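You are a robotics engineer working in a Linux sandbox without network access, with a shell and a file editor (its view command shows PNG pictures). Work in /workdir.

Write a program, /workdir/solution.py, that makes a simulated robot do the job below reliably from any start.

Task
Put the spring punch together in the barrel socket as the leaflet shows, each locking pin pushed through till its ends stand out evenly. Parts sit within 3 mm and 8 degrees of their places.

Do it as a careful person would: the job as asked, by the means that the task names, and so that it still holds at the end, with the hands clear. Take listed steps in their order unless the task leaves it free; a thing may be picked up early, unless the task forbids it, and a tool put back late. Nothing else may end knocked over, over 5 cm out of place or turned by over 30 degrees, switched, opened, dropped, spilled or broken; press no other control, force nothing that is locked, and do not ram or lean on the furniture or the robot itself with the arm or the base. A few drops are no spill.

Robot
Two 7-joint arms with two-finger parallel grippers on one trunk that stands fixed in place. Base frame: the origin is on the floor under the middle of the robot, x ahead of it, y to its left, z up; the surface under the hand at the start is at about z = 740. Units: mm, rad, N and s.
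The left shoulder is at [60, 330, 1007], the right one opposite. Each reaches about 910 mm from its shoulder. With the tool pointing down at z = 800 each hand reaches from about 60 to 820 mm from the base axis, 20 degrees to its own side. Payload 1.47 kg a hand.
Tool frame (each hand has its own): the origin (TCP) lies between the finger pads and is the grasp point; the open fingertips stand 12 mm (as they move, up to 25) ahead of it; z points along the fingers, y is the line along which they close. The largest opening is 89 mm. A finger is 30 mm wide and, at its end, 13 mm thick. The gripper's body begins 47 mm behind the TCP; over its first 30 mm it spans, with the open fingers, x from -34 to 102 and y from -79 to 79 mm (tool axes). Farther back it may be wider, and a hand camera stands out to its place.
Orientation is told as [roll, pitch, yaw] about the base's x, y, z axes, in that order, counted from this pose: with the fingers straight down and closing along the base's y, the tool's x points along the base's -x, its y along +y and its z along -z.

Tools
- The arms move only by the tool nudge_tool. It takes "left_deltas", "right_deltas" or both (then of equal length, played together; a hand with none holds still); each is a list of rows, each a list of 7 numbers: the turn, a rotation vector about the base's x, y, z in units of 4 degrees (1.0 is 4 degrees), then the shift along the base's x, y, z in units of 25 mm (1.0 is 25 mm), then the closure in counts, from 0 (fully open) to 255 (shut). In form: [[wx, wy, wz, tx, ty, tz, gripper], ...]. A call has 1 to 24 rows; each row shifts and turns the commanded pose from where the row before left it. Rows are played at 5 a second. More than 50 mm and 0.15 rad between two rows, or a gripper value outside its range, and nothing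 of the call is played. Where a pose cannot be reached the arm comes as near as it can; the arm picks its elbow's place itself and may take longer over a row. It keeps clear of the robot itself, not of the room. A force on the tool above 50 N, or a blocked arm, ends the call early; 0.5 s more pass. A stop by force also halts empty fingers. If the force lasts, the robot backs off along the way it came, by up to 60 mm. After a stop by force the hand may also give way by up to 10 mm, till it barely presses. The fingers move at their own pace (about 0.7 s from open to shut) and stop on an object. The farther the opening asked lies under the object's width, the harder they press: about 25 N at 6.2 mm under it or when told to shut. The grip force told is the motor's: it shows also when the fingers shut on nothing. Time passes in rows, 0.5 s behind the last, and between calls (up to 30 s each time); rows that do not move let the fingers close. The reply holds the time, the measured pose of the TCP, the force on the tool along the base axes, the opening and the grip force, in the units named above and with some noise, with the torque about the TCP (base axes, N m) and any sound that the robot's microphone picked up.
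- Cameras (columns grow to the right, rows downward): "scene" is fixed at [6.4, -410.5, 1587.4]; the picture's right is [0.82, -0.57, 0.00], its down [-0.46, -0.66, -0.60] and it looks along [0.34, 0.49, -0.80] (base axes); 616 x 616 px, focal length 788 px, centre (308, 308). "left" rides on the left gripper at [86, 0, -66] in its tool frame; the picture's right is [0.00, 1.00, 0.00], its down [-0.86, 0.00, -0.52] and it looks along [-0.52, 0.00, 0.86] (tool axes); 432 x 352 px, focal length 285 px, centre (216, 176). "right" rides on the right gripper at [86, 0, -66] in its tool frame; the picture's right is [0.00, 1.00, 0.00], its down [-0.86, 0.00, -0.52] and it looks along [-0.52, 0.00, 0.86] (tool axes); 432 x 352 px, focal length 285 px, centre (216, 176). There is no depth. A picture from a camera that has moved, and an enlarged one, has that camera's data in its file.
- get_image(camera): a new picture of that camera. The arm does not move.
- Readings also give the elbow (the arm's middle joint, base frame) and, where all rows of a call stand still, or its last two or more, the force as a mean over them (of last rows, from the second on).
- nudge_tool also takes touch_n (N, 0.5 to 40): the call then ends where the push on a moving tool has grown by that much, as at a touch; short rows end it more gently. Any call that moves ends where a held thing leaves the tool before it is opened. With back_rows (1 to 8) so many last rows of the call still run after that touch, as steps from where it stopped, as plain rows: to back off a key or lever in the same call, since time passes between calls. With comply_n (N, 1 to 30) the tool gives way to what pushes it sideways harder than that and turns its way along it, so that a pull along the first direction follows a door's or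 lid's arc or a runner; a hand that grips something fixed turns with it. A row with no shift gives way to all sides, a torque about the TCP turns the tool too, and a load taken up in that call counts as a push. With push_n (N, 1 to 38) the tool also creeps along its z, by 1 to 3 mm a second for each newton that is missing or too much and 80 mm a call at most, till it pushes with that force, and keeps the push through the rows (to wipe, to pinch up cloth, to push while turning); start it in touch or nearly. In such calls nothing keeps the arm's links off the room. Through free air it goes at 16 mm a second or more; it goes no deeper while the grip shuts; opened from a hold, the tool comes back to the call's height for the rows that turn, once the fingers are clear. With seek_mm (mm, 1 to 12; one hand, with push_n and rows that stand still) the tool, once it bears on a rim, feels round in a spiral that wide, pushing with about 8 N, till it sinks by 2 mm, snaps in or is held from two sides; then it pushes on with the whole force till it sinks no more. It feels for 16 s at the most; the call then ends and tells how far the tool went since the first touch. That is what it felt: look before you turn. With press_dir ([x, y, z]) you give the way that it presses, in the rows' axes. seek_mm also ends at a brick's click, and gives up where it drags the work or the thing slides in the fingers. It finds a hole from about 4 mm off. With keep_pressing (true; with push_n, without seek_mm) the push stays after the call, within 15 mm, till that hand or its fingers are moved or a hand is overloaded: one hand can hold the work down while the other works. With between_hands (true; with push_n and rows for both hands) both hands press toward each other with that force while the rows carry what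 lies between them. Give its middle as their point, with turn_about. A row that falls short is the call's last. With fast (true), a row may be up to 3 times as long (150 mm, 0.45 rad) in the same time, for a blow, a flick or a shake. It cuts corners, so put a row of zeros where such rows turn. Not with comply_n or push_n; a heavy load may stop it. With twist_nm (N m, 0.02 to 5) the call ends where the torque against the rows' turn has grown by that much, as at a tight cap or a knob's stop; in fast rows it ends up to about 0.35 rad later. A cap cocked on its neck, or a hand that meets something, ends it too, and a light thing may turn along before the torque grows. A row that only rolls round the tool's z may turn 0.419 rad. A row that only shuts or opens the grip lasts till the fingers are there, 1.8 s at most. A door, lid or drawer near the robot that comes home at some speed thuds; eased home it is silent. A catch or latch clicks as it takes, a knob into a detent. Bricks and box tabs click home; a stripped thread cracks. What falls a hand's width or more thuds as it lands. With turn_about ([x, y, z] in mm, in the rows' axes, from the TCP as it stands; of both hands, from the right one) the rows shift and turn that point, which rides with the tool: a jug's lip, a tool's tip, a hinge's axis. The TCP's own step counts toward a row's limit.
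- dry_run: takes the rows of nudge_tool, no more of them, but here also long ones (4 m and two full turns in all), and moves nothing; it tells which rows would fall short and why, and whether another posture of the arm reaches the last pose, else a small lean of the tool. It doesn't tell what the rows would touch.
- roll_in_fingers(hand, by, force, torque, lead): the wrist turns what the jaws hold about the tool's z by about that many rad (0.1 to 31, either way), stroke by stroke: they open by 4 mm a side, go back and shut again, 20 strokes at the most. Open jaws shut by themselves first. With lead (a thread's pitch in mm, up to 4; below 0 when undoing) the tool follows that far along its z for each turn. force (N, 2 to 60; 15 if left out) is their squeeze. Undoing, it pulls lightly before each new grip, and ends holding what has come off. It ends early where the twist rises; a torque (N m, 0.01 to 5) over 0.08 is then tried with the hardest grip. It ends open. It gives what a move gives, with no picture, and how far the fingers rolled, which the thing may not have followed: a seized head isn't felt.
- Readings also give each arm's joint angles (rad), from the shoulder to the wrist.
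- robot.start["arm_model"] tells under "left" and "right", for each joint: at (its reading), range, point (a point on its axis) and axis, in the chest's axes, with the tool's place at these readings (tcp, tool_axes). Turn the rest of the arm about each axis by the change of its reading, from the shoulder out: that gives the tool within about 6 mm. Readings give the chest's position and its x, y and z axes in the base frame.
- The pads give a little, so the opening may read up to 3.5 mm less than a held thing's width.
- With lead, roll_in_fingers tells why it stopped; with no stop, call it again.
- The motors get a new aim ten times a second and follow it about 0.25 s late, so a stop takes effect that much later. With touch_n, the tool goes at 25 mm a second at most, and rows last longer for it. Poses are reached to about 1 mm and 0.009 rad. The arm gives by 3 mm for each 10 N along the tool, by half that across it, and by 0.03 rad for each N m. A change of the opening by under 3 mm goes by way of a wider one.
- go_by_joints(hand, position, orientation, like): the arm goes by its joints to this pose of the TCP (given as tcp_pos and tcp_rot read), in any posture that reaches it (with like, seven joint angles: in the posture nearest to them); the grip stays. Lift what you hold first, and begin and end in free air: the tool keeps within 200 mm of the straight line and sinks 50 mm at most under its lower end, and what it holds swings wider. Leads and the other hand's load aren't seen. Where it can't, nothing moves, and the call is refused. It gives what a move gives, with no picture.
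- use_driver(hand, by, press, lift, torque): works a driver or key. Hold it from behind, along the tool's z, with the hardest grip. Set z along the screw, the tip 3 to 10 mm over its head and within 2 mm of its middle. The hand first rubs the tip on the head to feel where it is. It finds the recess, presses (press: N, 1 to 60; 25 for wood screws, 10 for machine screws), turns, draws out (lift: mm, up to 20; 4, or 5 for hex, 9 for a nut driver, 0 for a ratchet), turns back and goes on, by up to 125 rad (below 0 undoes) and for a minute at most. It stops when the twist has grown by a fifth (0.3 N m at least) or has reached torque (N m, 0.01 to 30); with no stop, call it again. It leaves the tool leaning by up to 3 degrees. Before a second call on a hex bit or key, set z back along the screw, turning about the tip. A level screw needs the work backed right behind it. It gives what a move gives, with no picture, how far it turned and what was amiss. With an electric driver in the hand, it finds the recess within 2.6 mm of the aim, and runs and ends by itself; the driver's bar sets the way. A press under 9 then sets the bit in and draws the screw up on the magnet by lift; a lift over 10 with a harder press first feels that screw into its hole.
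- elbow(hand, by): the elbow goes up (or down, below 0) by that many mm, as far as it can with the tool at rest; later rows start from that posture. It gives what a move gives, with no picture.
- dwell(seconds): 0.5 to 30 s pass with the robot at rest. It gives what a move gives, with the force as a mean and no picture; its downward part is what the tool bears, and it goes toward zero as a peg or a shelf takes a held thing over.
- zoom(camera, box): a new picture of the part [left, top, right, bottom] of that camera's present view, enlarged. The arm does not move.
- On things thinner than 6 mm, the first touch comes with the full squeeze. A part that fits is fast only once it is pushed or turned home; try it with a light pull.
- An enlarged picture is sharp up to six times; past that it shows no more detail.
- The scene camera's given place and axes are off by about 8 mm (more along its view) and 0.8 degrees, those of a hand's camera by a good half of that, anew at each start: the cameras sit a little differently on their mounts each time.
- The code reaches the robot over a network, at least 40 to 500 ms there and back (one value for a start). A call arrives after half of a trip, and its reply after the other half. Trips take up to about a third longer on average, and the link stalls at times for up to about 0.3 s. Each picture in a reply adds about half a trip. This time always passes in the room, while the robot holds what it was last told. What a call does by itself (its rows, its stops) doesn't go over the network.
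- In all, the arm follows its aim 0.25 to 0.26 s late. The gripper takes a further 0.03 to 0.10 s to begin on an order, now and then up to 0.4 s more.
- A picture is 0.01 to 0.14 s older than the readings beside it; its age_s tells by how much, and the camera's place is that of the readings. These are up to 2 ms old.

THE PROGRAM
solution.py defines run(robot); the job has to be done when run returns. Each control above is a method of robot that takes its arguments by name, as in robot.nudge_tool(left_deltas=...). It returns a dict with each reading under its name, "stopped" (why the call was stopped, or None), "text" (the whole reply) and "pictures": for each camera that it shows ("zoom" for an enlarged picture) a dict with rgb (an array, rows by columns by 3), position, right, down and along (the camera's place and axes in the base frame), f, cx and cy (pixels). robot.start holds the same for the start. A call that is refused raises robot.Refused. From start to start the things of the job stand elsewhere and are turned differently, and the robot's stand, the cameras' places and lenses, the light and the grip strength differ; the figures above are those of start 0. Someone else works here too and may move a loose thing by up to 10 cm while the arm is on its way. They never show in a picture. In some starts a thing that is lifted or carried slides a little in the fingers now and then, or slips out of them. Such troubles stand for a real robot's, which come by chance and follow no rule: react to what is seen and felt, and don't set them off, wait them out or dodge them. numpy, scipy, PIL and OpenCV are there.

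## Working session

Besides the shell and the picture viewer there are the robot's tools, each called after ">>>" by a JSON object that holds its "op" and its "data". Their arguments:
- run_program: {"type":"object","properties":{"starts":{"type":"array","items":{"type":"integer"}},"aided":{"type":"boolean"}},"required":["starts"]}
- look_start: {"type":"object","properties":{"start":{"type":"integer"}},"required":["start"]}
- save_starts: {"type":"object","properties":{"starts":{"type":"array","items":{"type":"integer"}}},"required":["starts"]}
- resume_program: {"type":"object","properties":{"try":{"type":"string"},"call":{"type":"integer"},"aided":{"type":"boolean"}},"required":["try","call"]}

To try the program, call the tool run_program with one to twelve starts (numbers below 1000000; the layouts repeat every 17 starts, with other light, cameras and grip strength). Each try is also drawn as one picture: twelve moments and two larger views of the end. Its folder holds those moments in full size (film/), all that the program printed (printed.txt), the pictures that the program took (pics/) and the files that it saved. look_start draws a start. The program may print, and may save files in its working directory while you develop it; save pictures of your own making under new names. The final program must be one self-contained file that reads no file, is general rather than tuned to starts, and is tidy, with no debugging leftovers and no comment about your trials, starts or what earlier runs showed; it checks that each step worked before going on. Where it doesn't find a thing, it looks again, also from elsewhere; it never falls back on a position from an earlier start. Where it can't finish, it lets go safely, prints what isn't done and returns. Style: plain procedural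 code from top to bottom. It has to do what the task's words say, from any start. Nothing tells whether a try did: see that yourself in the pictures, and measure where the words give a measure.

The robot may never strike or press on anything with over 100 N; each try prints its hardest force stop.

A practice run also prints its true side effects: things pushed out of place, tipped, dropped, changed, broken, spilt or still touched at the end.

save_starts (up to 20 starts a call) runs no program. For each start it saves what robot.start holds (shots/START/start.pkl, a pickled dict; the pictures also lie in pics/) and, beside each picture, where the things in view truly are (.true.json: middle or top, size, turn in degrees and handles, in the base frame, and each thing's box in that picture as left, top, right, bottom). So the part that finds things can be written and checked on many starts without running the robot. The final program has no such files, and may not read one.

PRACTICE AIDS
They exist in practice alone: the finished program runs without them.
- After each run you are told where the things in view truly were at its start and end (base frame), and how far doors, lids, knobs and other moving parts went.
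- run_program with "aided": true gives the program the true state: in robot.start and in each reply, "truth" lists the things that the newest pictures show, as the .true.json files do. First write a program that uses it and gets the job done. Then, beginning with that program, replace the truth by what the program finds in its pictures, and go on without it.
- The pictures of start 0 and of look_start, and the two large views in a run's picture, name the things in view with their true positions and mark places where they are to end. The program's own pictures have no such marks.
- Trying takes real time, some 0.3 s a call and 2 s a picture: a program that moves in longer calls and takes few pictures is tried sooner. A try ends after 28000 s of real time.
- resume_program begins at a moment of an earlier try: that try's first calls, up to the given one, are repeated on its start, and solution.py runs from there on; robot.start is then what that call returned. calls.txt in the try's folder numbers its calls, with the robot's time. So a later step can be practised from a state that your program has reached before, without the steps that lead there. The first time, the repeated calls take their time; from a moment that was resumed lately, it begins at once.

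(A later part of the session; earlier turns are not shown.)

```bash
cd /workdir && cat src/b_motion.py
```

```text
# ---------------------------------------------------------------- the arms

def arm_chain(hand, joints):
    """Points on the joints, their axes, the TCP and the tool's axes at these joint angles."""
    model = cell.model[hand]
    rotation, shift = np.eye(3), cell.chest
    points, axes = [], []
    for point, axis, angle in zip(model["point"], model["axis"], joints - model["at"]):
        points.append(rotation @ point + shift)
        axes.append(rotation @ axis)
        rotation = rotation @ turn(axis * angle)
        shift = points[-1] - rotation @ point
    return np.array(points), np.array(axes), rotation @ model["tcp"] + shift, rotation @ model["tool_axes"].T


def shoulder(hand):
    return cell.chest + cell.model[hand]["point"][0]


def joints_now(hand):
    return np.array(cell.reading[hand + "_joint angles"])


def pose_now(hand):
    """The TCP and tool axes, from the joint readings: these are finer than the pose readings."""
    return arm_chain(hand, joints_now(hand))[2:]


def solve_arm(hand, place, axes, joints):
    """Joint angles near the given ones that reach the pose, or None."""
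    for _ in range(40):
        points, joint_axes, tcp, tool = arm_chain(hand, joints)
        error = np.concatenate([(place - tcp) / 300, turn_vector(axes @ tool.T)])
        size = np.linalg.norm(error)
        if size < 0.002:
            return joints
        jacobian = np.hstack([np.cross(joint_axes, tcp - points) / 300, joint_axes]).T
        joints = joints + jacobian.T @ np.linalg.solve(jacobian @ jacobian.T + 0.002 * np.eye(6),
                                                       error * min(1, 0.4 / size))
    return None


def within_limits(hand, joints, margin):
    low, high = cell.model[hand]["range"].T
    return joints is not None and bool(np.all((joints > low + margin) & (joints < high - margin)))


def posture_for(hand, place, axes):
    """An elbow-up posture that reaches the pose with room to spare, or None."""
    bearing = -SIDE[hand] * azimuth(place - 250 * axes[:, 2] - shoulder(hand))
    yaw, tilt = yaw_and_tilt(axes)
    joints = np.array([bearing, -0.3, 0, 2.1, 0, 1.3, SIDE[hand] * yaw + bearing - np.pi])
    joints = solve_arm(hand, place, axes, joints)
    if joints is None:
        return None
    joints[6] = wrap(joints[6])
    return joints if within_limits(hand, joints, 0.08) and joints[3] > 0.8 else None


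# ---------------------------------------------------------------- clearance

def box(middle, axes, size):
    return Record(middle=np.asarray(middle, float), axes=axes, half=np.array(size) / 2, round=False)


def rod(start, end, radius):
    length = np.linalg.norm(end - start)
    return Record(middle=(start + end) / 2, axes=axes_along(unit(end - start)),
                  half=np.array([radius, radius, length / 2]), round=True)


def distance_to(solid, points):
    local = np.abs((points - solid.middle) @ solid.axes)
    if solid.round:
        beyond = np.column_stack([np.hypot(local[:, 0], local[:, 1]), local[:, 2]]) - solid.half[1:]
    else:
        beyond = local - solid.half
    return np.linalg.norm(np.maximum(beyond, 0), axis=1) + np.minimum(beyond.max(axis=1), 0)


def box_skin(x, y, z, spacing):
    """Points on the faces of a box given by its three ranges."""
    lines = [np.linspace(*span, int(np.ceil(abs(span[1] - span[0]) / spacing)) + 1) for span in (x, y, z)]
    grid = np.stack(np.meshgrid(*lines, indexing="ij"), axis=-1)
    outside = np.ones(grid.shape[:3], bool)
    outside[1:-1, 1:-1, 1:-1] = False
    return grid[outside]


HAND_BODY = np.vstack([box_skin(*spans, 10) for spans in [
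    ((-28, 28), (-50, 50), (-65, -39)), ((-34, 34), (-53, 53), (-110, -65)),
    ((-40, 40), (-53, 53), (-200, -110)), ((-8, 8), (-86, 86), (-86, -41)),
    ((70, 105), (-14, 14), (-100, -62)), ((35, 80), (-5, 5), (-128, -92)),
    ((-58, -32), (-18, 18), (-120, -79))]])


def fingertip_reach(opening):
    """How far the fingertips stand ahead of the TCP: the fingers swing on links 55 mm long."""
    return np.sqrt(55 ** 2 - (opening / 2 - 9) ** 2) - 30


def finger_points(opening):
    tip, inner = fingertip_reach(opening), opening / 2
    finger = np.vstack([box_skin((-16, 16), (inner, inner + 6.5), (tip - 9, tip), 4),
                        box_skin((-16, 16), (inner, inner + 13.5), (tip - 40, tip - 9), 6),
                        box_skin((-15, 15), (inner + 2, inner + 29), (-40, tip - 42), 9)])
    return np.vstack([finger, finger * [1, -1, 1]])


def part_solids(part):
    radius, length = SIZE[part.kind]
    foot, top = part.middle - part.axis * length / 2, part.middle + part.axis * length / 2
    if part.kind != "plunger":
        return [rod(foot, top, radius)]
    shoulder = foot + part.axis * POINT_LENGTH
    return [rod(shoulder, top, radius), rod(foot, shoulder, 3)]


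def part_points(part):
    ring = np.array([heading(angle) for angle in np.arange(8) * np.pi / 4])
    return np.vstack([solid.middle + (ring * solid.half[0] + level * Z) @ solid.axes.T
                      for solid in part_solids(part)
                      for level in np.linspace(-1, 1, int(solid.half[2] / 5) + 2) * solid.half[2]])


def arm_spine(hand, joints):
    """Points along the forearm and the wrist; these links are 55 mm thick around them."""
    points, axes, tcp, tool = arm_chain(hand, joints)
    forearm = np.linspace(points[3], points[4], 9)
    return np.vstack([forearm, np.linspace(points[4], tcp - 215 * tool[:, 2], 3)])


def arm_solids(hand):
    points, _, tcp, tool = arm_chain(hand, joints_now(hand))
    return [rod(points[3], points[4], 65), rod(points[4], tcp - 215 * tool[:, 2], 65),
            box(tcp + tool @ [23, 0, -150], tool, (164, 172, 222)), box(tcp - 7 * tool[:, 2], tool, (34, 130, 66))]


def obstacles(without=()):
    """All solids on the bench, other than the given parts."""
    solids = [solid for group in cell.fixtures.values() for solid in group]
    return solids + [solid for part in cell.loose + cell.fitted if not any(part is skip for skip in without)
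                     for solid in part_solids(part)]


def gap(points, solids):
    """The least distance from these points to the solids; far ones count as 60 mm."""
    low, high = points.min(axis=0) - 60, points.max(axis=0) + 60
    least = 60.0
    for solid in solids:
        extent = np.abs(solid.axes) @ solid.half
        if np.all(solid.middle + extent > low) and np.all(solid.middle - extent < high):
            least = min(least, distance_to(solid, points).min())
    return least


def clearance(hand, place, axes, joints, tool_points, solids):
    """The least distance of the arm, the hand and the given points in tool axes from solids and bench."""
    points = place + np.vstack([HAND_BODY, tool_points]) @ axes.T
    spine = arm_spine(hand, joints)
    links = min(min(distance_to(solid, spine).min() for solid in solids), spine[:, 2].min() - cell.bench) - 65
    return min(gap(points, solids), points[:, 2].min() - cell.bench, links)


def carried_points(hand):
    """The fingers as they stand and what they hold, in tool axes."""
    fingers = finger_points(min(cell.reading[hand + "_grip_width"], 89))
    return fingers if cell.held[hand] is None else np.vstack([fingers, part_points(cell.held[hand])])


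# ---------------------------------------------------------------- moving

def poses_between(start, goal, spin, pace):
    """Poses from start to goal, at most pace mm apart, that yaw by spin on the way."""
    yaw, tilt = yaw_and_tilt(start[1])
    lean = yaw_and_tilt(goal[1])[1] - tilt
    count = max(np.linalg.norm(goal[0] - start[0]) / pace, np.hypot(spin, np.linalg.norm(lean)) / 0.13)
    count = max(1, int(np.ceil(count)))
    return [(start[0] + share * (goal[0] - start[0]), turn(tilt + share * lean) @ tool_axes(yaw + share * spin))
            for share in np.arange(1, count + 1) / count]


def shortest_spin(start_axes, goal_axes):
    return wrap(yaw_and_tilt(goal_axes)[0] - yaw_and_tilt(start_axes)[0])


def play(hand, poses, **options):
    """Lead the commanded pose through these poses. True if a touch that was asked for ended it."""
    rows, (place, axes) = [], cell.aim[hand]
    for next_place, next_axes in poses:
        rows.append([*(turn_vector(next_axes @ axes.T) / np.radians(4)), *((next_place - place) / 25),
                     cell.closure[hand]])
        place, axes = next_place, next_axes
    for first in range(0, len(rows), 24):
        chunk = np.array(rows[first:first + 24]).tolist()
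        cell.reading = cell.robot.nudge_tool(**{hand + "_deltas": chunk}, **options)
        reason = cell.reading["stopped"]
        if reason:
            cell.aim[hand] = pose_now(hand)
            if "as much as was asked" in reason:
                return True
            raise Setback(reason)
    cell.aim[hand] = (place, axes)
    return False


def slide(hand, place, axes=None, pace=30.0, **options):
    """Go straight to a pose. True if a touch ended the move."""
    axes = cell.aim[hand][1] if axes is None else axes
    spin = shortest_spin(cell.aim[hand][1], axes)
    return play(hand, poses_between(cell.aim[hand], (place, axes), spin, pace), **options)


def settle(hand, place, axes, tolerance=0.8, tries=5):
    """Go to a nearby pose and take out what the joints' play leaves of the error."""
    for _ in range(tries):
        tcp, tool = pose_now(hand)
        if np.linalg.norm(place - tcp) < tolerance and np.linalg.norm(turn_vector(axes @ tool.T)) < 0.01:
            return
        cell.aim[hand] = (tcp, tool)
        slide(hand, place, axes, pace=15.0)


def creep(hand, place, axes, way, stride, pace, force=3.0):
    """Go the last stretch to a pose in strides, each making good the error of the last. True at a touch."""
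    count = int(np.ceil(np.linalg.norm(way) / stride))
    for left in range(count - 1, -1, -1):
        cell.aim[hand] = pose_now(hand)
        if slide(hand, place - way * left / count, axes, pace, touch_n=force):
            return True
    return False


def set_opening(hand, opening):
    """Open or shut the fingers and give the width at which they stop."""
    cell.closure[hand] = SHUT if opening == 0 else float(np.clip((88.9 - opening) / 0.35, 0, SHUT))
    play(hand, [cell.aim[hand]] * 2)
    return cell.reading[hand + "_grip_width"]


def route_is_clear(hand, poses, margin):
    """Whether the arm can follow these poses and keep the margin, or as much of it as the two ends allow."""
    postures = [joints_now(hand)]
    for place, axes in poses:
        postures.append(solve_arm(hand, place, axes, postures[-1]))
        if not within_limits(hand, postures[-1], 0.02):
            return False
    points, solids = carried_points(hand), obstacles() + arm_solids(OTHER[hand])
    start, goal = cell.aim[hand], poses[-1]
    here, there = clearance(hand, *start, postures[0], points, solids), clearance(hand, *goal, postures[-1], points, solids)
    return there > 1 and all(
        clearance(hand, place, axes, joints, points, solids) >= min(margin, here - 1 + np.linalg.norm(place - start[0]) / 10,
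                                                                    there - 1 + np.linalg.norm(place - goal[0]) / 10)
        for (place, axes), joints in zip(poses, postures[1:]))


def find_route(hand, place, axes, margin):
    """The lowest clear way to a pose: straight, or up, across and down, if need be by a detour."""
    start, goal = cell.aim[hand], (place, axes)
    pace = 45.0 if cell.held[hand] is None else 30.0
    spin = shortest_spin(start[1], axes)
    wanted = posture_for(hand, place, axes)
    if wanted is not None:
        spin += 2 * np.pi * np.round((SIDE[hand] * (wanted[6] - joints_now(hand)[6]) - spin) / (2 * np.pi))
    poses = poses_between(start, goal, spin, pace)
    if route_is_clear(hand, poses, margin + 4):
        return poses
    outward = unit(((start[0] + place) / 2 - shoulder(hand)) * [1, 1, 0])
    halfway = poses[(len(poses) - 1) // 2][1]
    first_spin = spin * ((len(poses) + 1) // 2) / len(poses)
    for detour in (0, 90, -70):
        for lift in (0, 25, 50, 80, 120, 170, 230):
            level = max(start[0][2], place[2]) + lift
            up, over = np.array([*start[0][:2], level]), np.array([*place[:2], level])
            corners = [start, (up, start[1]), ((up + over) / 2 + detour * outward, halfway), (over, axes), goal]
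            poses = []
            for leg, leg_spin in enumerate((0, first_spin, spin - first_spin, 0)):
                if leg in (1, 2) or np.linalg.norm(corners[leg + 1][0] - corners[leg][0]) > 1:
                    poses += poses[-1:] * (leg != 2) + poses_between(*corners[leg:leg + 2], leg_spin, pace)
            if route_is_clear(hand, poses, margin):
                return poses
    return None


def hop(hand, place, yaw):
    """Swing the hand, high over everything, to an upright pose in the elbow-up posture."""
    posture = posture_for(hand, place, tool_axes(yaw))
    if posture is not None:
        cell.reading = cell.robot.go_by_joints(hand=hand, position=place.tolist(), orientation=[0, 0, wrap(yaw)],
                                               like=posture.tolist())
        cell.aim[hand] = pose_now(hand)


def high_over(hand, place):
    """A point at the height of free air, toward this place but at an easy distance from the shoulder."""
    outward = (np.maximum(place, [260, -np.inf, 0]) - shoulder(hand)) * [1, 1, 0]
    return shoulder(hand) * [1, 1, 0] + unit(outward) * np.clip(np.linalg.norm(outward), 340, 520) + FREE_AIR * Z


def travel(hand, place, axes, margin=8.0):
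    """Take the hand to a pose by a way that is clear of everything known."""
    if is_parked(hand):
        hop(hand, high_over(hand, place - 250 * axes[:, 2]), yaw_and_tilt(axes)[0])
    poses = find_route(hand, place, axes, margin)
    if poses is None:
        raise Setback("no clear way for the %s hand" % hand)
    play(hand, poses)
    if np.linalg.norm(pose_now(hand)[0] - place) > 12:
        cell.aim[hand] = pose_now(hand)
        raise Setback("the %s hand fell short" % hand)


def room_at(hand, place, axes, solids):
    """The clearance of arm and hand, without the fingers, at a pose; below 0 where it is out of reach."""
    joints = posture_for(hand, place, axes) if (place - 250 * axes[:, 2])[0] > 70 else None
    return -1.0 if joints is None else clearance(hand, place, axes, joints, np.zeros((0, 3)), solids)


def strain(hand, place, axes):
    """How awkward a pose is for this hand: far from its shoulder, or with the wrist wound up."""
    wrist = place - 250 * axes[:, 2] - shoulder(hand)
    winding = wrap(SIDE[hand] * yaw_and_tilt(axes)[0] - np.arctan2(SIDE[hand] * wrist[1], wrist[0]) - np.pi)
    return (((np.hypot(wrist[0], wrist[1]) - 400) / 200) ** 2 + max(0, abs(winding) - 2.3) * 3
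            + 0.3 * abs(wrap(yaw_and_tilt(axes)[0] - yaw_and_tilt(cell.aim[hand][1])[0])))


def parking_place(hand):
    return np.array([340.0, SIDE[hand] * 560.0, FREE_AIR])


def is_parked(hand):
    return np.linalg.norm(pose_now(hand)[0] - parking_place(hand)) < 15


def park(hand):
    """Take the empty hand up and out of the way, to its own side."""
    if not is_parked(hand):
        place, axes = cell.aim[hand]
        travel(hand, high_over(hand, place - 250 * axes[:, 2]), tool_axes(yaw_and_tilt(axes)[0]), margin=4)
        hop(hand, parking_place(hand), SIDE[hand] * 1.6)
```

```bash
cd /workdir && cat src/e_act.py
```

```text
# ---------------------------------------------------------------- taking hold

GRIP_DEPTH = {"barrel": 25, "return spring": 10, "plunger": 25, "outer spring": 22, "collar": 7}
LYING_GRIP = {"barrel": 36, "return spring": 7, "plunger": 38, "outer spring": 13}
PIN_BITE = 8.0
YAWS = np.arange(24) * np.pi / 12


def in_tool(part, place, axes):
    return moved(part, axes.T, -place @ axes)


def in_room(hand):
    """Where the part in this hand is now."""
    place, axes = pose_now(hand)
    return moved(cell.held[hand], axes, place)


def top_of(part):
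    return part.middle + part.axis * SIZE[part.kind][1] / 2


def height_of(part):
    return part_points(part)[:, 2].max()


def ways_up(part):
    """The part as it is and, where both its ends are alike, turned end for end."""
    return [part] if part.kind in DRILLED else [part, new_part(part.kind, part.middle, -part.axis)]


def corner_grip(point, height, yaw, pitch):
    """A pitched grip that holds a point so high over the ground with the lowest corner of the pads."""
    axes = tool_axes(yaw, pitch)
    corner = point - (height - 0.6) * Z + height * (1 / np.tan(pitch) - np.tan(pitch)) / 2 * heading(yaw)
    return corner - axes @ [-16, 0, 25], axes


def grips(part, to_fit):
    """Ways to take a part, to fit it or only to move it: the part as it is meant, TCP, tool axes and a cost."""
    radius, length = SIZE[part.kind]
    for way in ways_up(part):
        bearing = azimuth(way.axis)
        if way.axis[2] > 0.7:
            for pitch in (0.0, 0.3, 0.55, 0.85):
                for yaw in YAWS:
                    axes = tool_axes(yaw, pitch)
                    place = top_of(way) - GRIP_DEPTH[part.kind] * Z - 25 * axes[:, 2]
                    if part.kind == "collar" and pitch:
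                        place = corner_grip(top_of(way) - 4 * Z, 4, yaw, pitch)[0]
                    lean = turn(swing(Z, way.axis))
                    place, axes = top_of(way) + lean @ (place - top_of(way)), lean @ axes
                    askew = 0 if way.bore is None else way.bore @ axes[:, 1]
                    yield way, place, axes, 4 * pitch + 15 * abs(axes[2, 1]) + 12 * askew ** 2
        elif way.axis[2] > -0.7:
            if part.kind == "pin":
                axes = turn(swing(heading(bearing), way.axis)) @ tool_axes(bearing + np.pi)
                yield way, way.middle - axes @ [16 + length / 2 - PIN_BITE, 0, 25.4 - radius], axes, 0.0
            elif part.kind in LYING_GRIP:
                for pitch in (0.8, 0.95, 0.6):
                    point = top_of(way) - LYING_GRIP[part.kind] * way.axis
                    yield way, *corner_grip(point, radius - 0.7, bearing, pitch), 5 * abs(pitch - 0.8)
            if not to_fit:
                for along in {"plunger": (18,), "pin": (0, 14)}.get(part.kind, (0,)):
                    point = way.middle + along * way.axis
                    for yaw in (bearing, bearing + np.pi):
                        yield way, point + (25.6 - radius) * Z, tool_axes(yaw), 0.5
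                        for pitch in (0.45, 0.8, 1.0):
                            yield way, *corner_grip(point, radius, yaw, pitch), 1 + 2 * pitch


def opening_for(part):
    return 2 * SIZE[part.kind][0] + (9 if part.kind == "pin" else 14)


def grip_room(hand, part, place, axes):
    """The least clearance of a grip, where the fingers may come close to what the part rests on."""
    others = obstacles([part])
    fingers = place + finger_points(opening_for(part)) @ axes.T
    fingers = fingers[fingers[:, 2] > part_points(part)[:, 2].min() + 3]
    return min(room_at(hand, place, axes, obstacles()) - 3, gap(fingers + 3 * Z, others))


def choose_grip(parts, hands, goals):
    """The best part, hand and grip with which one of the goals, if any are given, can be reached; or None."""
    options = [(cost + strain(hand, place, axes), part, way, hand, place, axes)
               for part in parts for way, place, axes, cost in grips(part, goals is not None) for hand in hands]
    best, least = None, np.inf
    for cost, part, way, hand, place, axes in sorted(options, key=lambda option: option[0]):
        if cost >= least:
            break
        room = grip_room(hand, part, place, axes)
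        cost += max(0, 9 - room) ** 2 / 6
        if room < 0.5 or cost >= least or room_at(hand, place + 70 * Z, axes, obstacles()) < 3:
            continue
        if goals is None or choose_goal(hand, goals(in_tool(way, place, axes)), [part]) is not None:
            best, least = Record(part=part, way=way, hand=hand, place=place, axes=axes), cost
    return best


def choose_goal(hand, goals, without=(), routed=False):
    """The least awkward goal (TCP, tool axes, way in, cost) that is in reach and clear, or None."""
    solids, others = obstacles(without), obstacles([*without, *cell.fitted])
    best, least = None, np.inf
    for cost, place, axes, way in sorted(((cost + strain(hand, place, axes), place, axes, way)
                                          for place, axes, way, cost in goals), key=lambda option: option[0]):
        if cost >= least:
            break
        room = min(room_at(hand, place, axes, solids), room_at(hand, place - way, axes, solids),
                   gap(place + finger_points(36) @ axes.T + 2 * Z, others))
        cost += max(0, 12 - room) ** 2 / 12
        if room > 3 and cost < least and not (routed and find_route(hand, place - way, axes, 8) is None):
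            best, least = (place, axes, way), cost
    return best


def go_before(hand, goals):
    """Take the hand to where the way into the best of these goals begins; gives that goal."""
    goal = choose_goal(hand, goals, routed=not is_parked(hand))
    if goal is None:
        raise Setback("the %s hand cannot get to its goal" % hand)
    place, axes, way = goal
    travel(hand, place - way, axes)
    settle(hand, place - way, axes, tolerance=1.5)
    return place, axes


def take(kind, goals):
    """Pick up a part of this kind so that it can be brought to one of its goals; gives the hand."""
    for _ in range(3):
        for hand in HANDS:
            park(hand)
        parts = [part for part in cell.loose if part.kind == kind]
        upset = kind == "barrel" and parts[0].axis[2] < 0.7
        wanted = (lambda held: rest_poses(held, Z)) if upset else goals
        grip = choose_grip(parts, HANDS, wanted)
        if grip is None:
            move_aside(parts, wanted)
            continue
        pick_up(grip, wanted)
        if not upset:
            return grip.hand
        put_down(grip.hand, Z, goals)
    raise Setback("no way to take the " + kind)


def move_aside(parts, goals):
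    """Move one of these parts to where a grip that suits the goals is possible, or else what hems it in."""
    grip = choose_grip(parts, HANDS, None)
    if grip is None:
        grip, goals = choose_grip(hindrances(parts), HANDS, None), None
    if grip is None:
        raise Setback("no way to take the " + parts[0].kind)
    pick_up(grip, None)
    put_down(grip.hand, in_room(grip.hand).axis, goals)
    park(grip.hand)


def hindrances(parts):
    """The loose parts without which one of these could be taken."""
    everything, found = cell.loose, []
    for other in everything:
        if other.kind not in ("plunger", "return spring", parts[0].kind):
            cell.loose = [part for part in everything if part is not other]
            found += [other] * (choose_grip(parts, HANDS, None) is not None)
    cell.loose = everything
    return found


def hemmed_in(part):
    """Whether the punch, once it stands in the socket, will keep the hands from this part."""
    goals = (lambda held: pin_poses(held, 1)) if part.kind == "pin" else seat_poses
    cell.fitted = [new_part(kind, on_axis(SEATED[kind])) for kind in (*DRILLED, "outer spring", "collar")]
    grip = choose_grip([part], HANDS, goals)
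    cramped = grip is None or grip_room(grip.hand, part, grip.place, grip.axes) < 3
    cell.fitted = []
    return cramped


def make_room():
    """Move away the small parts that lie too close to the socket."""
    for _ in range(5):
        parts = [part for part in cell.loose if part.kind in ("pin", "collar", "outer spring")
                 and np.linalg.norm(part.middle - cell.socket) < 110 and hemmed_in(part)]
        if not parts:
            return
        move_aside(parts[:1], (lambda held: pin_poses(held, 1)) if parts[0].kind == "pin" else seat_poses)


def free_spots():
    """Places on the bench with room all round, the handiest first."""
    spots = cell.socket + [(x, y, 0) for x in np.arange(-45, 200, 30) for y in np.arange(-300, 301, 30)]
    room = np.min([distance_to(solid, spots + level * Z) for solid in obstacles() for level in (5, 60, 140)], axis=0)
    room = np.minimum(room, np.linalg.norm(spots - cell.socket, axis=1) - 60)
    cost = np.linalg.norm(spots - [max(cell.socket[0], 420), 0, cell.bench], axis=1) - 6 * np.minimum(room, 80)
    return spots[np.argsort(cost)][:15]


def rest_poses(held, axis, spots=None):
    """Goals that set the held part down, upright or lying as this direction of its axis says."""
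    upright = abs(axis[2]) > 0.7
    level = turn(swing(DOWN @ held.axis, Z if upright else heading(azimuth(DOWN @ held.axis)))) @ DOWN
    height = SIZE[held.kind][1] / 2 if upright else SIZE[held.kind][0]
    return [(spot + height * Z - turn(yaw * Z) @ level @ held.middle, turn(yaw * Z) @ level, -30 * Z, 0.0)
            for spot in (free_spots()[:4] if spots is None else spots) for yaw in YAWS[::3]]


def put_down(hand, axis, goals=None):
    """Set the held part down on a free spot, from which it can be taken to one of the goals."""
    held = cell.held[hand]
    for spot in free_spots():
        for option in sorted(rest_poses(held, axis, [spot]), key=lambda option: strain(hand, *option[:2])):
            place, axes = option[:2]
            part = moved(held, axes, place)
            if choose_goal(hand, [option], routed=True) is None:
                continue
            if goals is None or choose_grip([part], HANDS, goals) is not None:
                go_before(hand, [option])
                check_hold(hand)
                part = moved(held, axes, place)
                creep(hand, place + 8 * Z, axes, -22 * Z, 22, 5)
                creep(hand, place - 6 * Z, axes, -14 * Z, 14, 1.5)
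                cell.loose.append(part)
                let_go(hand, (height_of(part) - cell.bench + 25) * Z)
                return
    raise Setback("no free spot for the " + held.kind)


def pick_up(grip, goals):
    """Look closely at the part from above, grip it and lift it clear."""
    hand, part, kind = grip.hand, grip.part, grip.part.kind
    set_opening(hand, max(opening_for(part), 40))
    rise = height_of(part) - (grip.place[2] - 25)
    travel(hand, grip.place + (rise + 55) * Z, grip.axes)
    for above in (rise + 55, rise + 12):
        settle(hand, grip.place + above * Z, grip.axes, tolerance=3)
        if not sight(hand, part):
            raise Setback("the %s is not where it was" % kind)
        if kind in DRILLED and part.axis[2] > 0.7 and part.bore is None:
            find_bore(hand, part)
        grip = choose_grip([part], [hand], goals)
        if grip is None:
            raise Setback("no way to take the " + kind)
        if np.linalg.norm(turn_vector(grip.axes @ cell.aim[hand][1].T)) > 0.2:
            travel(hand, grip.place + above * Z, grip.axes, margin=5)
    set_opening(hand, opening_for(part))
    settle(hand, grip.place + above * Z, grip.axes, tolerance=1.2)
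    flat = kind == "collar" or abs(part.axis[2]) < 0.7
    creep(hand, grip.place + 4 * Z, grip.axes, -(above - 4) * Z, 18, 6)
    creep(hand, grip.place - flat * 1.5 * Z, grip.axes, -4 * Z, 6, 1.5)
    if pose_now(hand)[0][2] > grip.place[2] + 2.5:
        raise Setback("the fingers came down on something at the " + kind)
    width = set_opening(hand, 0)
    if not -3.5 < width - 2 * SIZE[kind][0] < 2:
        raise Setback("the fingers missed the " + kind)
    cell.held[hand] = in_tool(grip.way, *pose_now(hand))
    cell.held[hand].middle[1] = cell.held[hand].axis[1] = 0
    cell.loose = [other for other in cell.loose if other is not part]
    check_hold(hand, lifted=False)
    foot = part_points(part)[:, 2].min()
    lift = max(cell.bench + 62 - foot, 20) if kind in ("plunger", "return spring") else 20
    slide(hand, cell.aim[hand][0] + lift * Z, pace=8)


def let_go(hand, away):
    """Open the fingers a little and draw the hand back."""
    held, cell.held[hand] = cell.held[hand], None
    set_opening(hand, opening_for(held) - 2)
    slide(hand, cell.aim[hand][0] + away, pace=10)


# ---------------------------------------------------------------- fitting the upright parts

# Heights over the bench of a part's middle: where it meets the rim of what takes it, and in its place.
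MEETS = {"barrel": 72.5, "return spring": 119, "plunger": 121, "outer spring": 177, "collar": 162}
SEATED = {"barrel": 52.5, "return spring": 38, "plunger": 88, "outer spring": 114, "collar": 137}
PIN_LEVELS = (82, 146)


def on_axis(level):
    return np.array([*cell.socket[:2], cell.bench + level])


def start_level(kind):
    """The height from which a part is lowered into its place."""
    return MEETS[kind] + 14 + (POINT_LENGTH if kind == "plunger" else 0)


def upright_poses(held, middle):
    """Poses that hold a part upright with its middle there, and its cross hole, if known, along the plate."""
    way = -(start_level(held.kind) + cell.bench - middle[2]) * Z
    level = turn(swing(DOWN @ held.axis, Z)) @ DOWN
    yaws = YAWS if held.bore is None else cell.line - azimuth(level @ held.bore) + np.array([0, np.pi])
    return [(middle - turn(yaw * Z) @ level @ held.middle, turn(yaw * Z) @ level, way, 0.0) for yaw in yaws]


def seat_poses(held):
    level = SEATED[held.kind]
    if held.kind == "return spring":
        lowest = (finger_points(10) - held.middle) @ held.axis
        level = 96 - max(lowest.min(), -8)
    return upright_poses(held, on_axis(level))


def stood_at(held, axes, middle):
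    """The pose near these tool axes at which the held part stands upright with its middle there."""
    axes = turn(swing(axes @ held.axis, Z)) @ axes
    if held.bore is not None:
        axes = turn(wrap(cell.line - azimuth(axes @ held.bore), np.pi) * Z) @ axes
    return middle - axes @ held.middle, axes


def fit_upright(kind):
    hand = take(kind, seat_poses)
    place, axes = go_before(hand, seat_poses(cell.held[hand]))
    seat = (place + axes @ cell.held[hand].middle)[2] - cell.bench
    check_hold(hand)
    centre = sight_mouth(hand, kind)
    for offset in [np.zeros(3)] + [1.5 * heading(angle) for angle in np.arange(6) * np.pi / 3]:
        place, axes = stood_at(cell.held[hand], axes, np.array([*centre[:2], cell.bench + MEETS[kind]]) + offset)
        above = in_room(hand).middle[2] - cell.bench - MEETS[kind]
        settle(hand, place + above * Z, axes, tolerance=1.5)
        if above > 6:
            creep(hand, place + 4 * Z, axes, (4 - above) * Z, 12, 4)
        settle(hand, place + 2.5 * Z, axes, tolerance=0.7)
        if not creep(hand, place - 5 * Z, axes, -7.5 * Z, 2.5, 1.25, force=6):
            break
        print("touch at", in_room(hand).middle)
        slide(hand, cell.aim[hand][0] + 5 * Z, pace=5)
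    else:
        raise Setback("the %s does not go in" % kind)
    seat_place = place + (seat - MEETS[kind]) * Z
    creep(hand, seat_place + 3 * Z, axes, seat_place + 8 * Z - place, 14, 3.5, force=6)
    slide(hand, cell.aim[hand][0] - (cell.aim[hand][0][2] - seat_place[2] + 2) * Z, pace=1.5, touch_n=3)
    print("seated at", in_room(hand).middle, cell.reading[hand + "_force"])
    part = new_part(kind, on_axis(SEATED[kind]))
    cell.fitted.append(part)
    highest = max(height_of(other) for other in cell.fitted)
    let_go(hand, max(highest + 55 - cell.aim[hand][0][2], 20) * Z)
    check_fitted(hand, part)
    if kind == "plunger":
        line_up(hand, part)


def line_up(hand, part):
    """Turn the barrel or the plunger till its cross hole runs along the socket's plate."""
    for _ in range(4):
        find_bore(hand, part)
        error = wrap(azimuth(part.bore) - cell.line, np.pi)
        if abs(error) < 0.035:
            return
        twist(hand, part, -error)
    raise Setback("the %s does not line up" % part.kind)


def twist(hand, part, angle):
    place = top_of(part) + 4 * Z
    poses = [(place, tool_axes(yaw), -40 * Z, 0.0) for yaw in YAWS
             if all(room_at(hand, place, tool_axes(yaw + share * angle), obstacles()) > 8 for share in (0.5, 1))
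             and abs(posture_for(hand, place, tool_axes(yaw + angle / 2))[6]) < 2.9 - abs(angle) / 2]
    axes = go_before(hand, poses)[1]
    set_opening(hand, opening_for(part))
    creep(hand, place, axes, -40 * Z, 20, 8)
    settle(hand, place, axes)
    slide(hand, place, turn(np.sign(angle) * 0.02 * Z) @ axes)
    set_opening(hand, 0)
    axes = turn(angle * Z) @ pose_now(hand)[1]
    place = pose_now(hand)[0]
    cell.aim[hand] = pose_now(hand)
    slide(hand, place, axes)
    cell.held[hand] = part
    let_go(hand, 45 * Z)


# ---------------------------------------------------------------- fitting the pins

def pin_pose(held, direction, roll, middle):
    axes = tool_axes(azimuth(direction) + np.pi)
    axes = turn(roll * direction) @ turn(swing(axes @ held.axis, direction)) @ axes
    return middle - axes @ held.middle, axes


def pin_poses(held, number, signs=(1, -1)):
    """Poses that hold a pin in its place; at the lower pin the hand has to lean clear of the plunger."""
    rolls = (0.0, 0.5, -0.5) if number else (0.95, -0.95, 1.1, -1.1)
    return [(*pin_pose(held, sign * heading(cell.line), roll, on_axis(PIN_LEVELS[number])),
             46 * sign * heading(cell.line), 2 * abs(roll)) for sign in signs for roll in rolls]


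def fit_pin(number):
    hand = take("pin", lambda held: pin_poses(held, number))
    place, axes = go_before(hand, pin_poses(cell.held[hand], number))
    direction = axes @ cell.held[hand].axis
    radius = SIZE["plunger" if number else "barrel"][0]
    check_hold(hand)
    hole = sight_hole(hand, number)
    axes = turn(swing(axes @ cell.held[hand].axis, direction)) @ axes
    place = hole - axes @ cell.held[hand].middle
    across = np.cross(Z, direction)
    for offset in [np.zeros(3)] + [1.5 * (np.cos(a) * across + np.sin(a) * Z) for a in np.arange(6) * np.pi / 3]:
        mouth = place + offset - (radius + 20) * direction
        settle(hand, mouth - 7 * direction, axes, tolerance=1.5)
        creep(hand, mouth - 2 * direction, axes, 5 * direction, 5, 2.5)
        settle(hand, mouth - 2 * direction, axes, tolerance=0.6)
        if not creep(hand, mouth + 7 * direction, axes, 9 * direction, 3, 1.0):
            break
        print("touch at", in_room(hand).middle)
    else:
        raise Setback("the pin does not go in")
    free = 20 + cell.held[hand].middle[0] - 16
    depth = min(free - 1.5, radius + 20)
    touched = creep(hand, mouth + depth * direction, axes, (depth - 7) * direction, 6, 1.5, force=5)
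    print("pin at", touched, in_room(hand).middle, cell.reading[hand + "_force"])
    pin = new_part("pin", on_axis(PIN_LEVELS[number]), direction)
    cell.fitted.append(pin)
    let_go(hand, -22 * direction)
    even_out(hand, pin, number)


def even_out(hand, pin, number):
    """Push the end that stands out farther with the shut fingertips, till both stand out evenly."""
    for _ in range(4):
        excess = pin_excess(hand, pin, number)
        if abs(excess) < 0.9:
            return
        direction = -np.sign(excess) * heading(cell.line)
        pusher = new_part("pin", np.array([36.0, 0, 21]), X)
        poses = pin_poses(pusher, number, (-np.sign(excess),))
        hand = hand if choose_goal(hand, poses) else OTHER[hand]
        park(OTHER[hand])
        set_opening(hand, 0)
        place, axes = go_before(hand, poses)
        settle(hand, place - (abs(excess) + 8) * direction, axes, tolerance=1.5)
        creep(hand, place, axes, (abs(excess) + 8) * direction, 3, 1.5, force=6)
        slide(hand, cell.aim[hand][0] - 16 * direction, pace=8)
    raise Setback("the pin does not stand out evenly")
```

```bash
cd /workdir && cat src/z_truth.py
```

```text
# ================================================================ DEV: truth stand-ins and picture records
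import pickle, time, traceback
np.set_printoptions(precision=1, suppress=True, linewidth=200)
NAMES = {"drilled barrel": "barrel", "return spring": "return spring", "pointed plunger": "plunger",
         "locking pin": "pin", "outer spring": "outer spring", "brass collar": "collar"}
DEV = Record(n=0, truth=[], calls=0)


class Spy:
    def __init__(self, robot):
        self.r, self.start, self.Refused = robot, robot.start, robot.Refused
    def __getattr__(self, name):
        def call(**kw):
            r = getattr(self.r, name)(**kw)
            DEV.calls += 1
            if r.get("truth") is not None: DEV.truth = r["truth"]
            if r.get("stopped") and "as much as was asked" not in r["stopped"]: print("   STOP", DEV.calls, r["stopped"][:110])
            for l in r["text"].split("\n"):
                if any(w in l.lower() for w in ("sound", "heard", "thud", "click", "short")): print("   NOTE", DEV.calls, l[:200])
            return r
        return call


def keep(tag, view, **more):
    DEV.n += 1
    d = dict(vars(view)); d["rgb"] = cv2.imencode(".png", view.rgb, [cv2.IMWRITE_PNG_COMPRESSION, 1])[1]
    d.update(tag=tag, truth=DEV.truth, held=cell.held[view.hand] and dict(vars(cell.held[view.hand])), call=DEV.calls,
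             focal0=cell.focal[view.hand], socket=getattr(cell, "socket", None), **more)
    pickle.dump(d, open("v%03d_%s.pkl" % (DEV.n, tag.replace(" ", "")), "wb"))
    return view


def true_part(t):
    kind = NAMES[t["name"]]
    yaw, tilt = np.radians([t["yaw"], t["tilt"]])
    axis = heading(yaw) if kind == "pin" else heading(yaw - np.pi / 2) * np.sin(tilt) + Z * np.cos(tilt)
    if kind == "collar" and t["tilt"] > 8: axis = heading(np.radians(-68)) * np.sin(tilt) + Z * np.cos(tilt)
    return Record(kind=kind, middle=np.array(t["centre"], float), axis=axis, bore=None, yaw=yaw, tilt=t["tilt"])
DEV.tiltdir = 0


def true_near(kind, middle, within=15):
    c = [true_part(t) for t in DEV.truth if NAMES.get(t["name"]) == kind]
    c = sorted(c, key=lambda p: np.linalg.norm(p.middle - middle))
    return c[0] if c and np.linalg.norm(c[0].middle - middle) < within else None


def survey():
    seen = {}
    for hand in HANDS:
        park(hand)
    for hand in HANDS:
        set_opening(hand, 89)
        for x, y in ((430, 330), (560, 150), (330, 130), (450, -30)):
            axes = tool_axes(SIDE[hand] * np.pi / 2, CAMERA_LEAN)
            travel(hand, viewpoint(np.array([x, SIDE[hand] * y, cell.bench]), axes, 420), axes)
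            keep("survey", take_view(hand))
            for t in DEV.truth: seen[t["name"], tuple(t["centre"])] = t
            if DEV.n < 35:
                for box_ in ([0, 0, 216, 176], [216, 0, 432, 176], [108, 132, 324, 308]):
                    v = Record(hand=hand, opening=89); v.tcp, v.tool = pose_now(hand)
                    p = cell.robot.zoom(camera=hand, box=box_)["pictures"]["zoom"]
                    v.rgb, v.focal, v.centre = p["rgb"], p["f"], np.array([p["cx"], p["cy"]])
                    keep("tile", v)
        park(hand)
    cell.loose = []
    for t in seen.values():
        c = np.array(t["centre"], float); R = turn(np.radians(t["yaw"]) * Z)
        if abs(c[1]) > 480: continue
        if t["name"] in NAMES:
            p = true_part(t)
            if not any(np.linalg.norm(p.middle - q.middle) < 3 for q in cell.loose + cell.fitted) and not (cell.fitted and np.linalg.norm((p.middle - cell.socket)[:2]) < 6): cell.loose.append(p)
        elif t["name"] == "pin rest":
            cell.fixtures["rest"] = [box([*c[:2], 744], R, (64, 84, 8)), box([*c[:2], 752], R, (18, 72, 24))]
            cell.socket = np.array([c[0] - 9.7, c[1] + 150.4, 740]); cell.line = np.pi / 2
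            cell.fixtures["socket"] = [box(cell.socket + 4 * Z, np.eye(3), (60, 117, 8)), box(cell.socket + 15 * Z, np.eye(3), (46, 51, 30))] + [rod(cell.socket + s * 43 * Y, cell.socket + s * 43 * Y + 14 * Z, 7) for s in (1, -1)]
        elif t["name"] == "plunger stand":
            cell.fixtures["stand"] = [box([*c[:2], 750], R, (176, 64, 20)), box(c + R[:, 0] * 60, R, (56, 64, 50))]
        elif t["name"] == "leaflet":
            n = R[:, 1]; foot = np.array([*c[:2], 740]) - n * 96; up = unit(n * 134 + Z * 265)
            cell.fixtures["leaflet"] = [box(foot + up * 150 + 5 * np.cross(up, R[:, 0]), np.column_stack([R[:, 0], np.cross(up, R[:, 0]), up]), (420, 10, 300))]
    print("survey:", [(p.kind, p.middle.tolist()) for p in cell.loose], list(cell.fixtures))


def calibrate(hand):
    park(OTHER[hand])
    target = cell.socket + 15 * Z
    for yaw, pitch, dist in ((0, 0, 200), (1.57, 0.3, 170), (1.57, 0, 260), (3.14, 0, 200), (3.14, 0.5, 170), (4.71, 0, 200), (0.8, -0.2, 200)):
        axes = tool_axes(SIDE[hand] * yaw, pitch)
        for extra in (0, 40, 80, 130):
            place = viewpoint(target, axes, dist + extra)
            if room_at(hand, place, axes, obstacles()) > 15 and gap(place + finger_points(89) @ axes.T, obstacles()) > 15:
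                try:
                    travel(hand, place, axes)
                    keep("cal", take_view(hand, target, 170))
                except Setback as e: print("cal", e)
                break


def sight(hand, part):
    keep("sightwide_" + part.kind, take_view(hand))
    keep("sight_" + part.kind, take_view(hand, top_of(part) if part.kind in ("barrel", "plunger") and part.axis[2] > .7 else part.middle, 100))
    p = true_near(part.kind, part.middle)
    if p is None: return False
    part.middle, part.axis = p.middle, p.axis
    return True


def check_hold(hand, lifted=True):
    kind = cell.held[hand].kind
    keep("holdwide_" + kind, take_view(hand))
    now = in_room(hand)
    keep(("hold_" if lifted else "gripped_") + kind, take_view(hand, now.middle, 2.2 * max(SIZE[kind][1] * .4, 40)))
    p = true_near(kind, now.middle, 40)
    if p is None: raise Setback("not in the hand")
    t = in_tool(p, *pose_now(hand))
    print("  hold", kind, lifted, "believed", cell.held[hand].middle, cell.held[hand].axis * 57.3, "true", t.middle, "tilt", p.tilt, "yaw", round(np.degrees(p.yaw - yaw_and_tilt(pose_now(hand)[1])[0])) % 360, "w", cell.reading[hand + "_grip_width"], "call", DEV.calls)
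    if cell.held[hand].bore is not None: cell.held[hand].bore = heading(p.yaw) @ pose_now(hand)[1]
    if np.linalg.norm(t.middle - cell.held[hand].middle) > 1.5:
        print("   SLID", t.middle - cell.held[hand].middle)
        cell.held[hand].middle = t.middle * [1, 0, 1]


def sight_mouth(hand, kind):
    keep("mouth_" + kind, take_view(hand, on_axis(MEETS[kind] - SIZE[kind][1] / 2 + (44 if kind == "plunger" else 0)), 80))
    return cell.socket


def sight_hole(hand, number):
    keep("hole%d" % number, take_view(hand, on_axis(PIN_LEVELS[number] + 10), 70))
    return on_axis(PIN_LEVELS[number])


def look_from(hand, target, yaw, pitch, dist, width, tag):
    axes = tool_axes(yaw, pitch)
    for extra in (0, 25, 50, 80):
        place = viewpoint(target, axes, dist + extra)
        if room_at(hand, place, axes, obstacles()) > 12 and gap(place + finger_points(cell.reading[hand + "_grip_width"]) @ axes.T, obstacles()) > 12:
            try:
                travel(hand, place, axes)
            except Setback as e:
                print("look", e); return
            return keep(tag, take_view(hand, target, width))


def check_fitted(hand, part):
    set_opening(hand, 60)
    keep("fitted_" + part.kind, take_view(hand, on_axis(SEATED[part.kind] + SIZE[part.kind][1] / 2), 110))
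    if part.kind == "return spring":
        look_from(hand, on_axis(80), SIDE[hand] * 1.57, CAMERA_LEAN, 150, 60, "bore")
    p = true_near(part.kind, part.middle, 100)
    print("  fitted", part.kind, p and (p.middle - part.middle, p.tilt), "call", DEV.calls)
    if p is None or np.linalg.norm(p.middle - part.middle) > 6: raise Setback("not fitted")


def find_bore(hand, part):
    target = top_of(part) - 12 * Z
    yaw0 = yaw_and_tilt(cell.aim[hand][1])[0]
    for yaw in (yaw0, yaw0 + 1.57 * (1 if joints_now(hand)[6] * SIDE[hand] < 0 else -1)):
        look_from(hand, target, yaw, -0.2, 160, 70, "azimuth_" + part.kind)
    p = true_near(part.kind, part.middle)
    print("  azimuth", part.kind, round(np.degrees(p.yaw)))
    part.bore = heading(p.yaw)


def pin_excess(hand, pin, number):
    set_opening(hand, 60)
    for yaw in (0, 3.14):
        look_from(hand, pin.middle, yaw, 0, 200, 80, "even%d" % number)
    p = true_near("pin", pin.middle, 25)
    print("  pin", p and (p.middle - pin.middle, round(np.degrees(p.yaw))), "call", DEV.calls)
    if p is None: raise Setback("pin lost")
    return (p.middle - pin.middle) @ heading(cell.line)


def run(robot):
    begin(Spy(robot))
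    survey()
    for hand in HANDS:
        calibrate(hand)
        park(hand)
    make_room()
    for step, arg in ((fit_upright, "barrel"), (fit_upright, "return spring"), (fit_upright, "plunger"), (fit_pin, 0),
                      (fit_upright, "outer spring"), (fit_upright, "collar"), (fit_pin, 1)):
        done = len(cell.fitted)
        for attempt in range(3):
            print("==", arg, "t", cell.reading["time_s"], "call", DEV.calls)
            try:
                step(arg)
                break
            except Setback as e:
                print("SETBACK", e, "call", DEV.calls)
                if len(cell.fitted) > done: break
                for hand in HANDS:
                    if cell.held[hand] is not None and cell.reading[hand + "_grip_width"] > 3 and "left the tool" not in str(e):
                        print("still holding"); return
                    cell.held[hand] = None
                    if cell.aim[hand][0][2] < 940:
                        set_opening(hand, 45)
                        keep("after", take_view(hand))
                        slide(hand, cell.aim[hand][0] + 60 * Z)
                survey()
        else:
            break
    for hand in HANDS: park(hand)
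    print("end t", cell.reading["time_s"])
```

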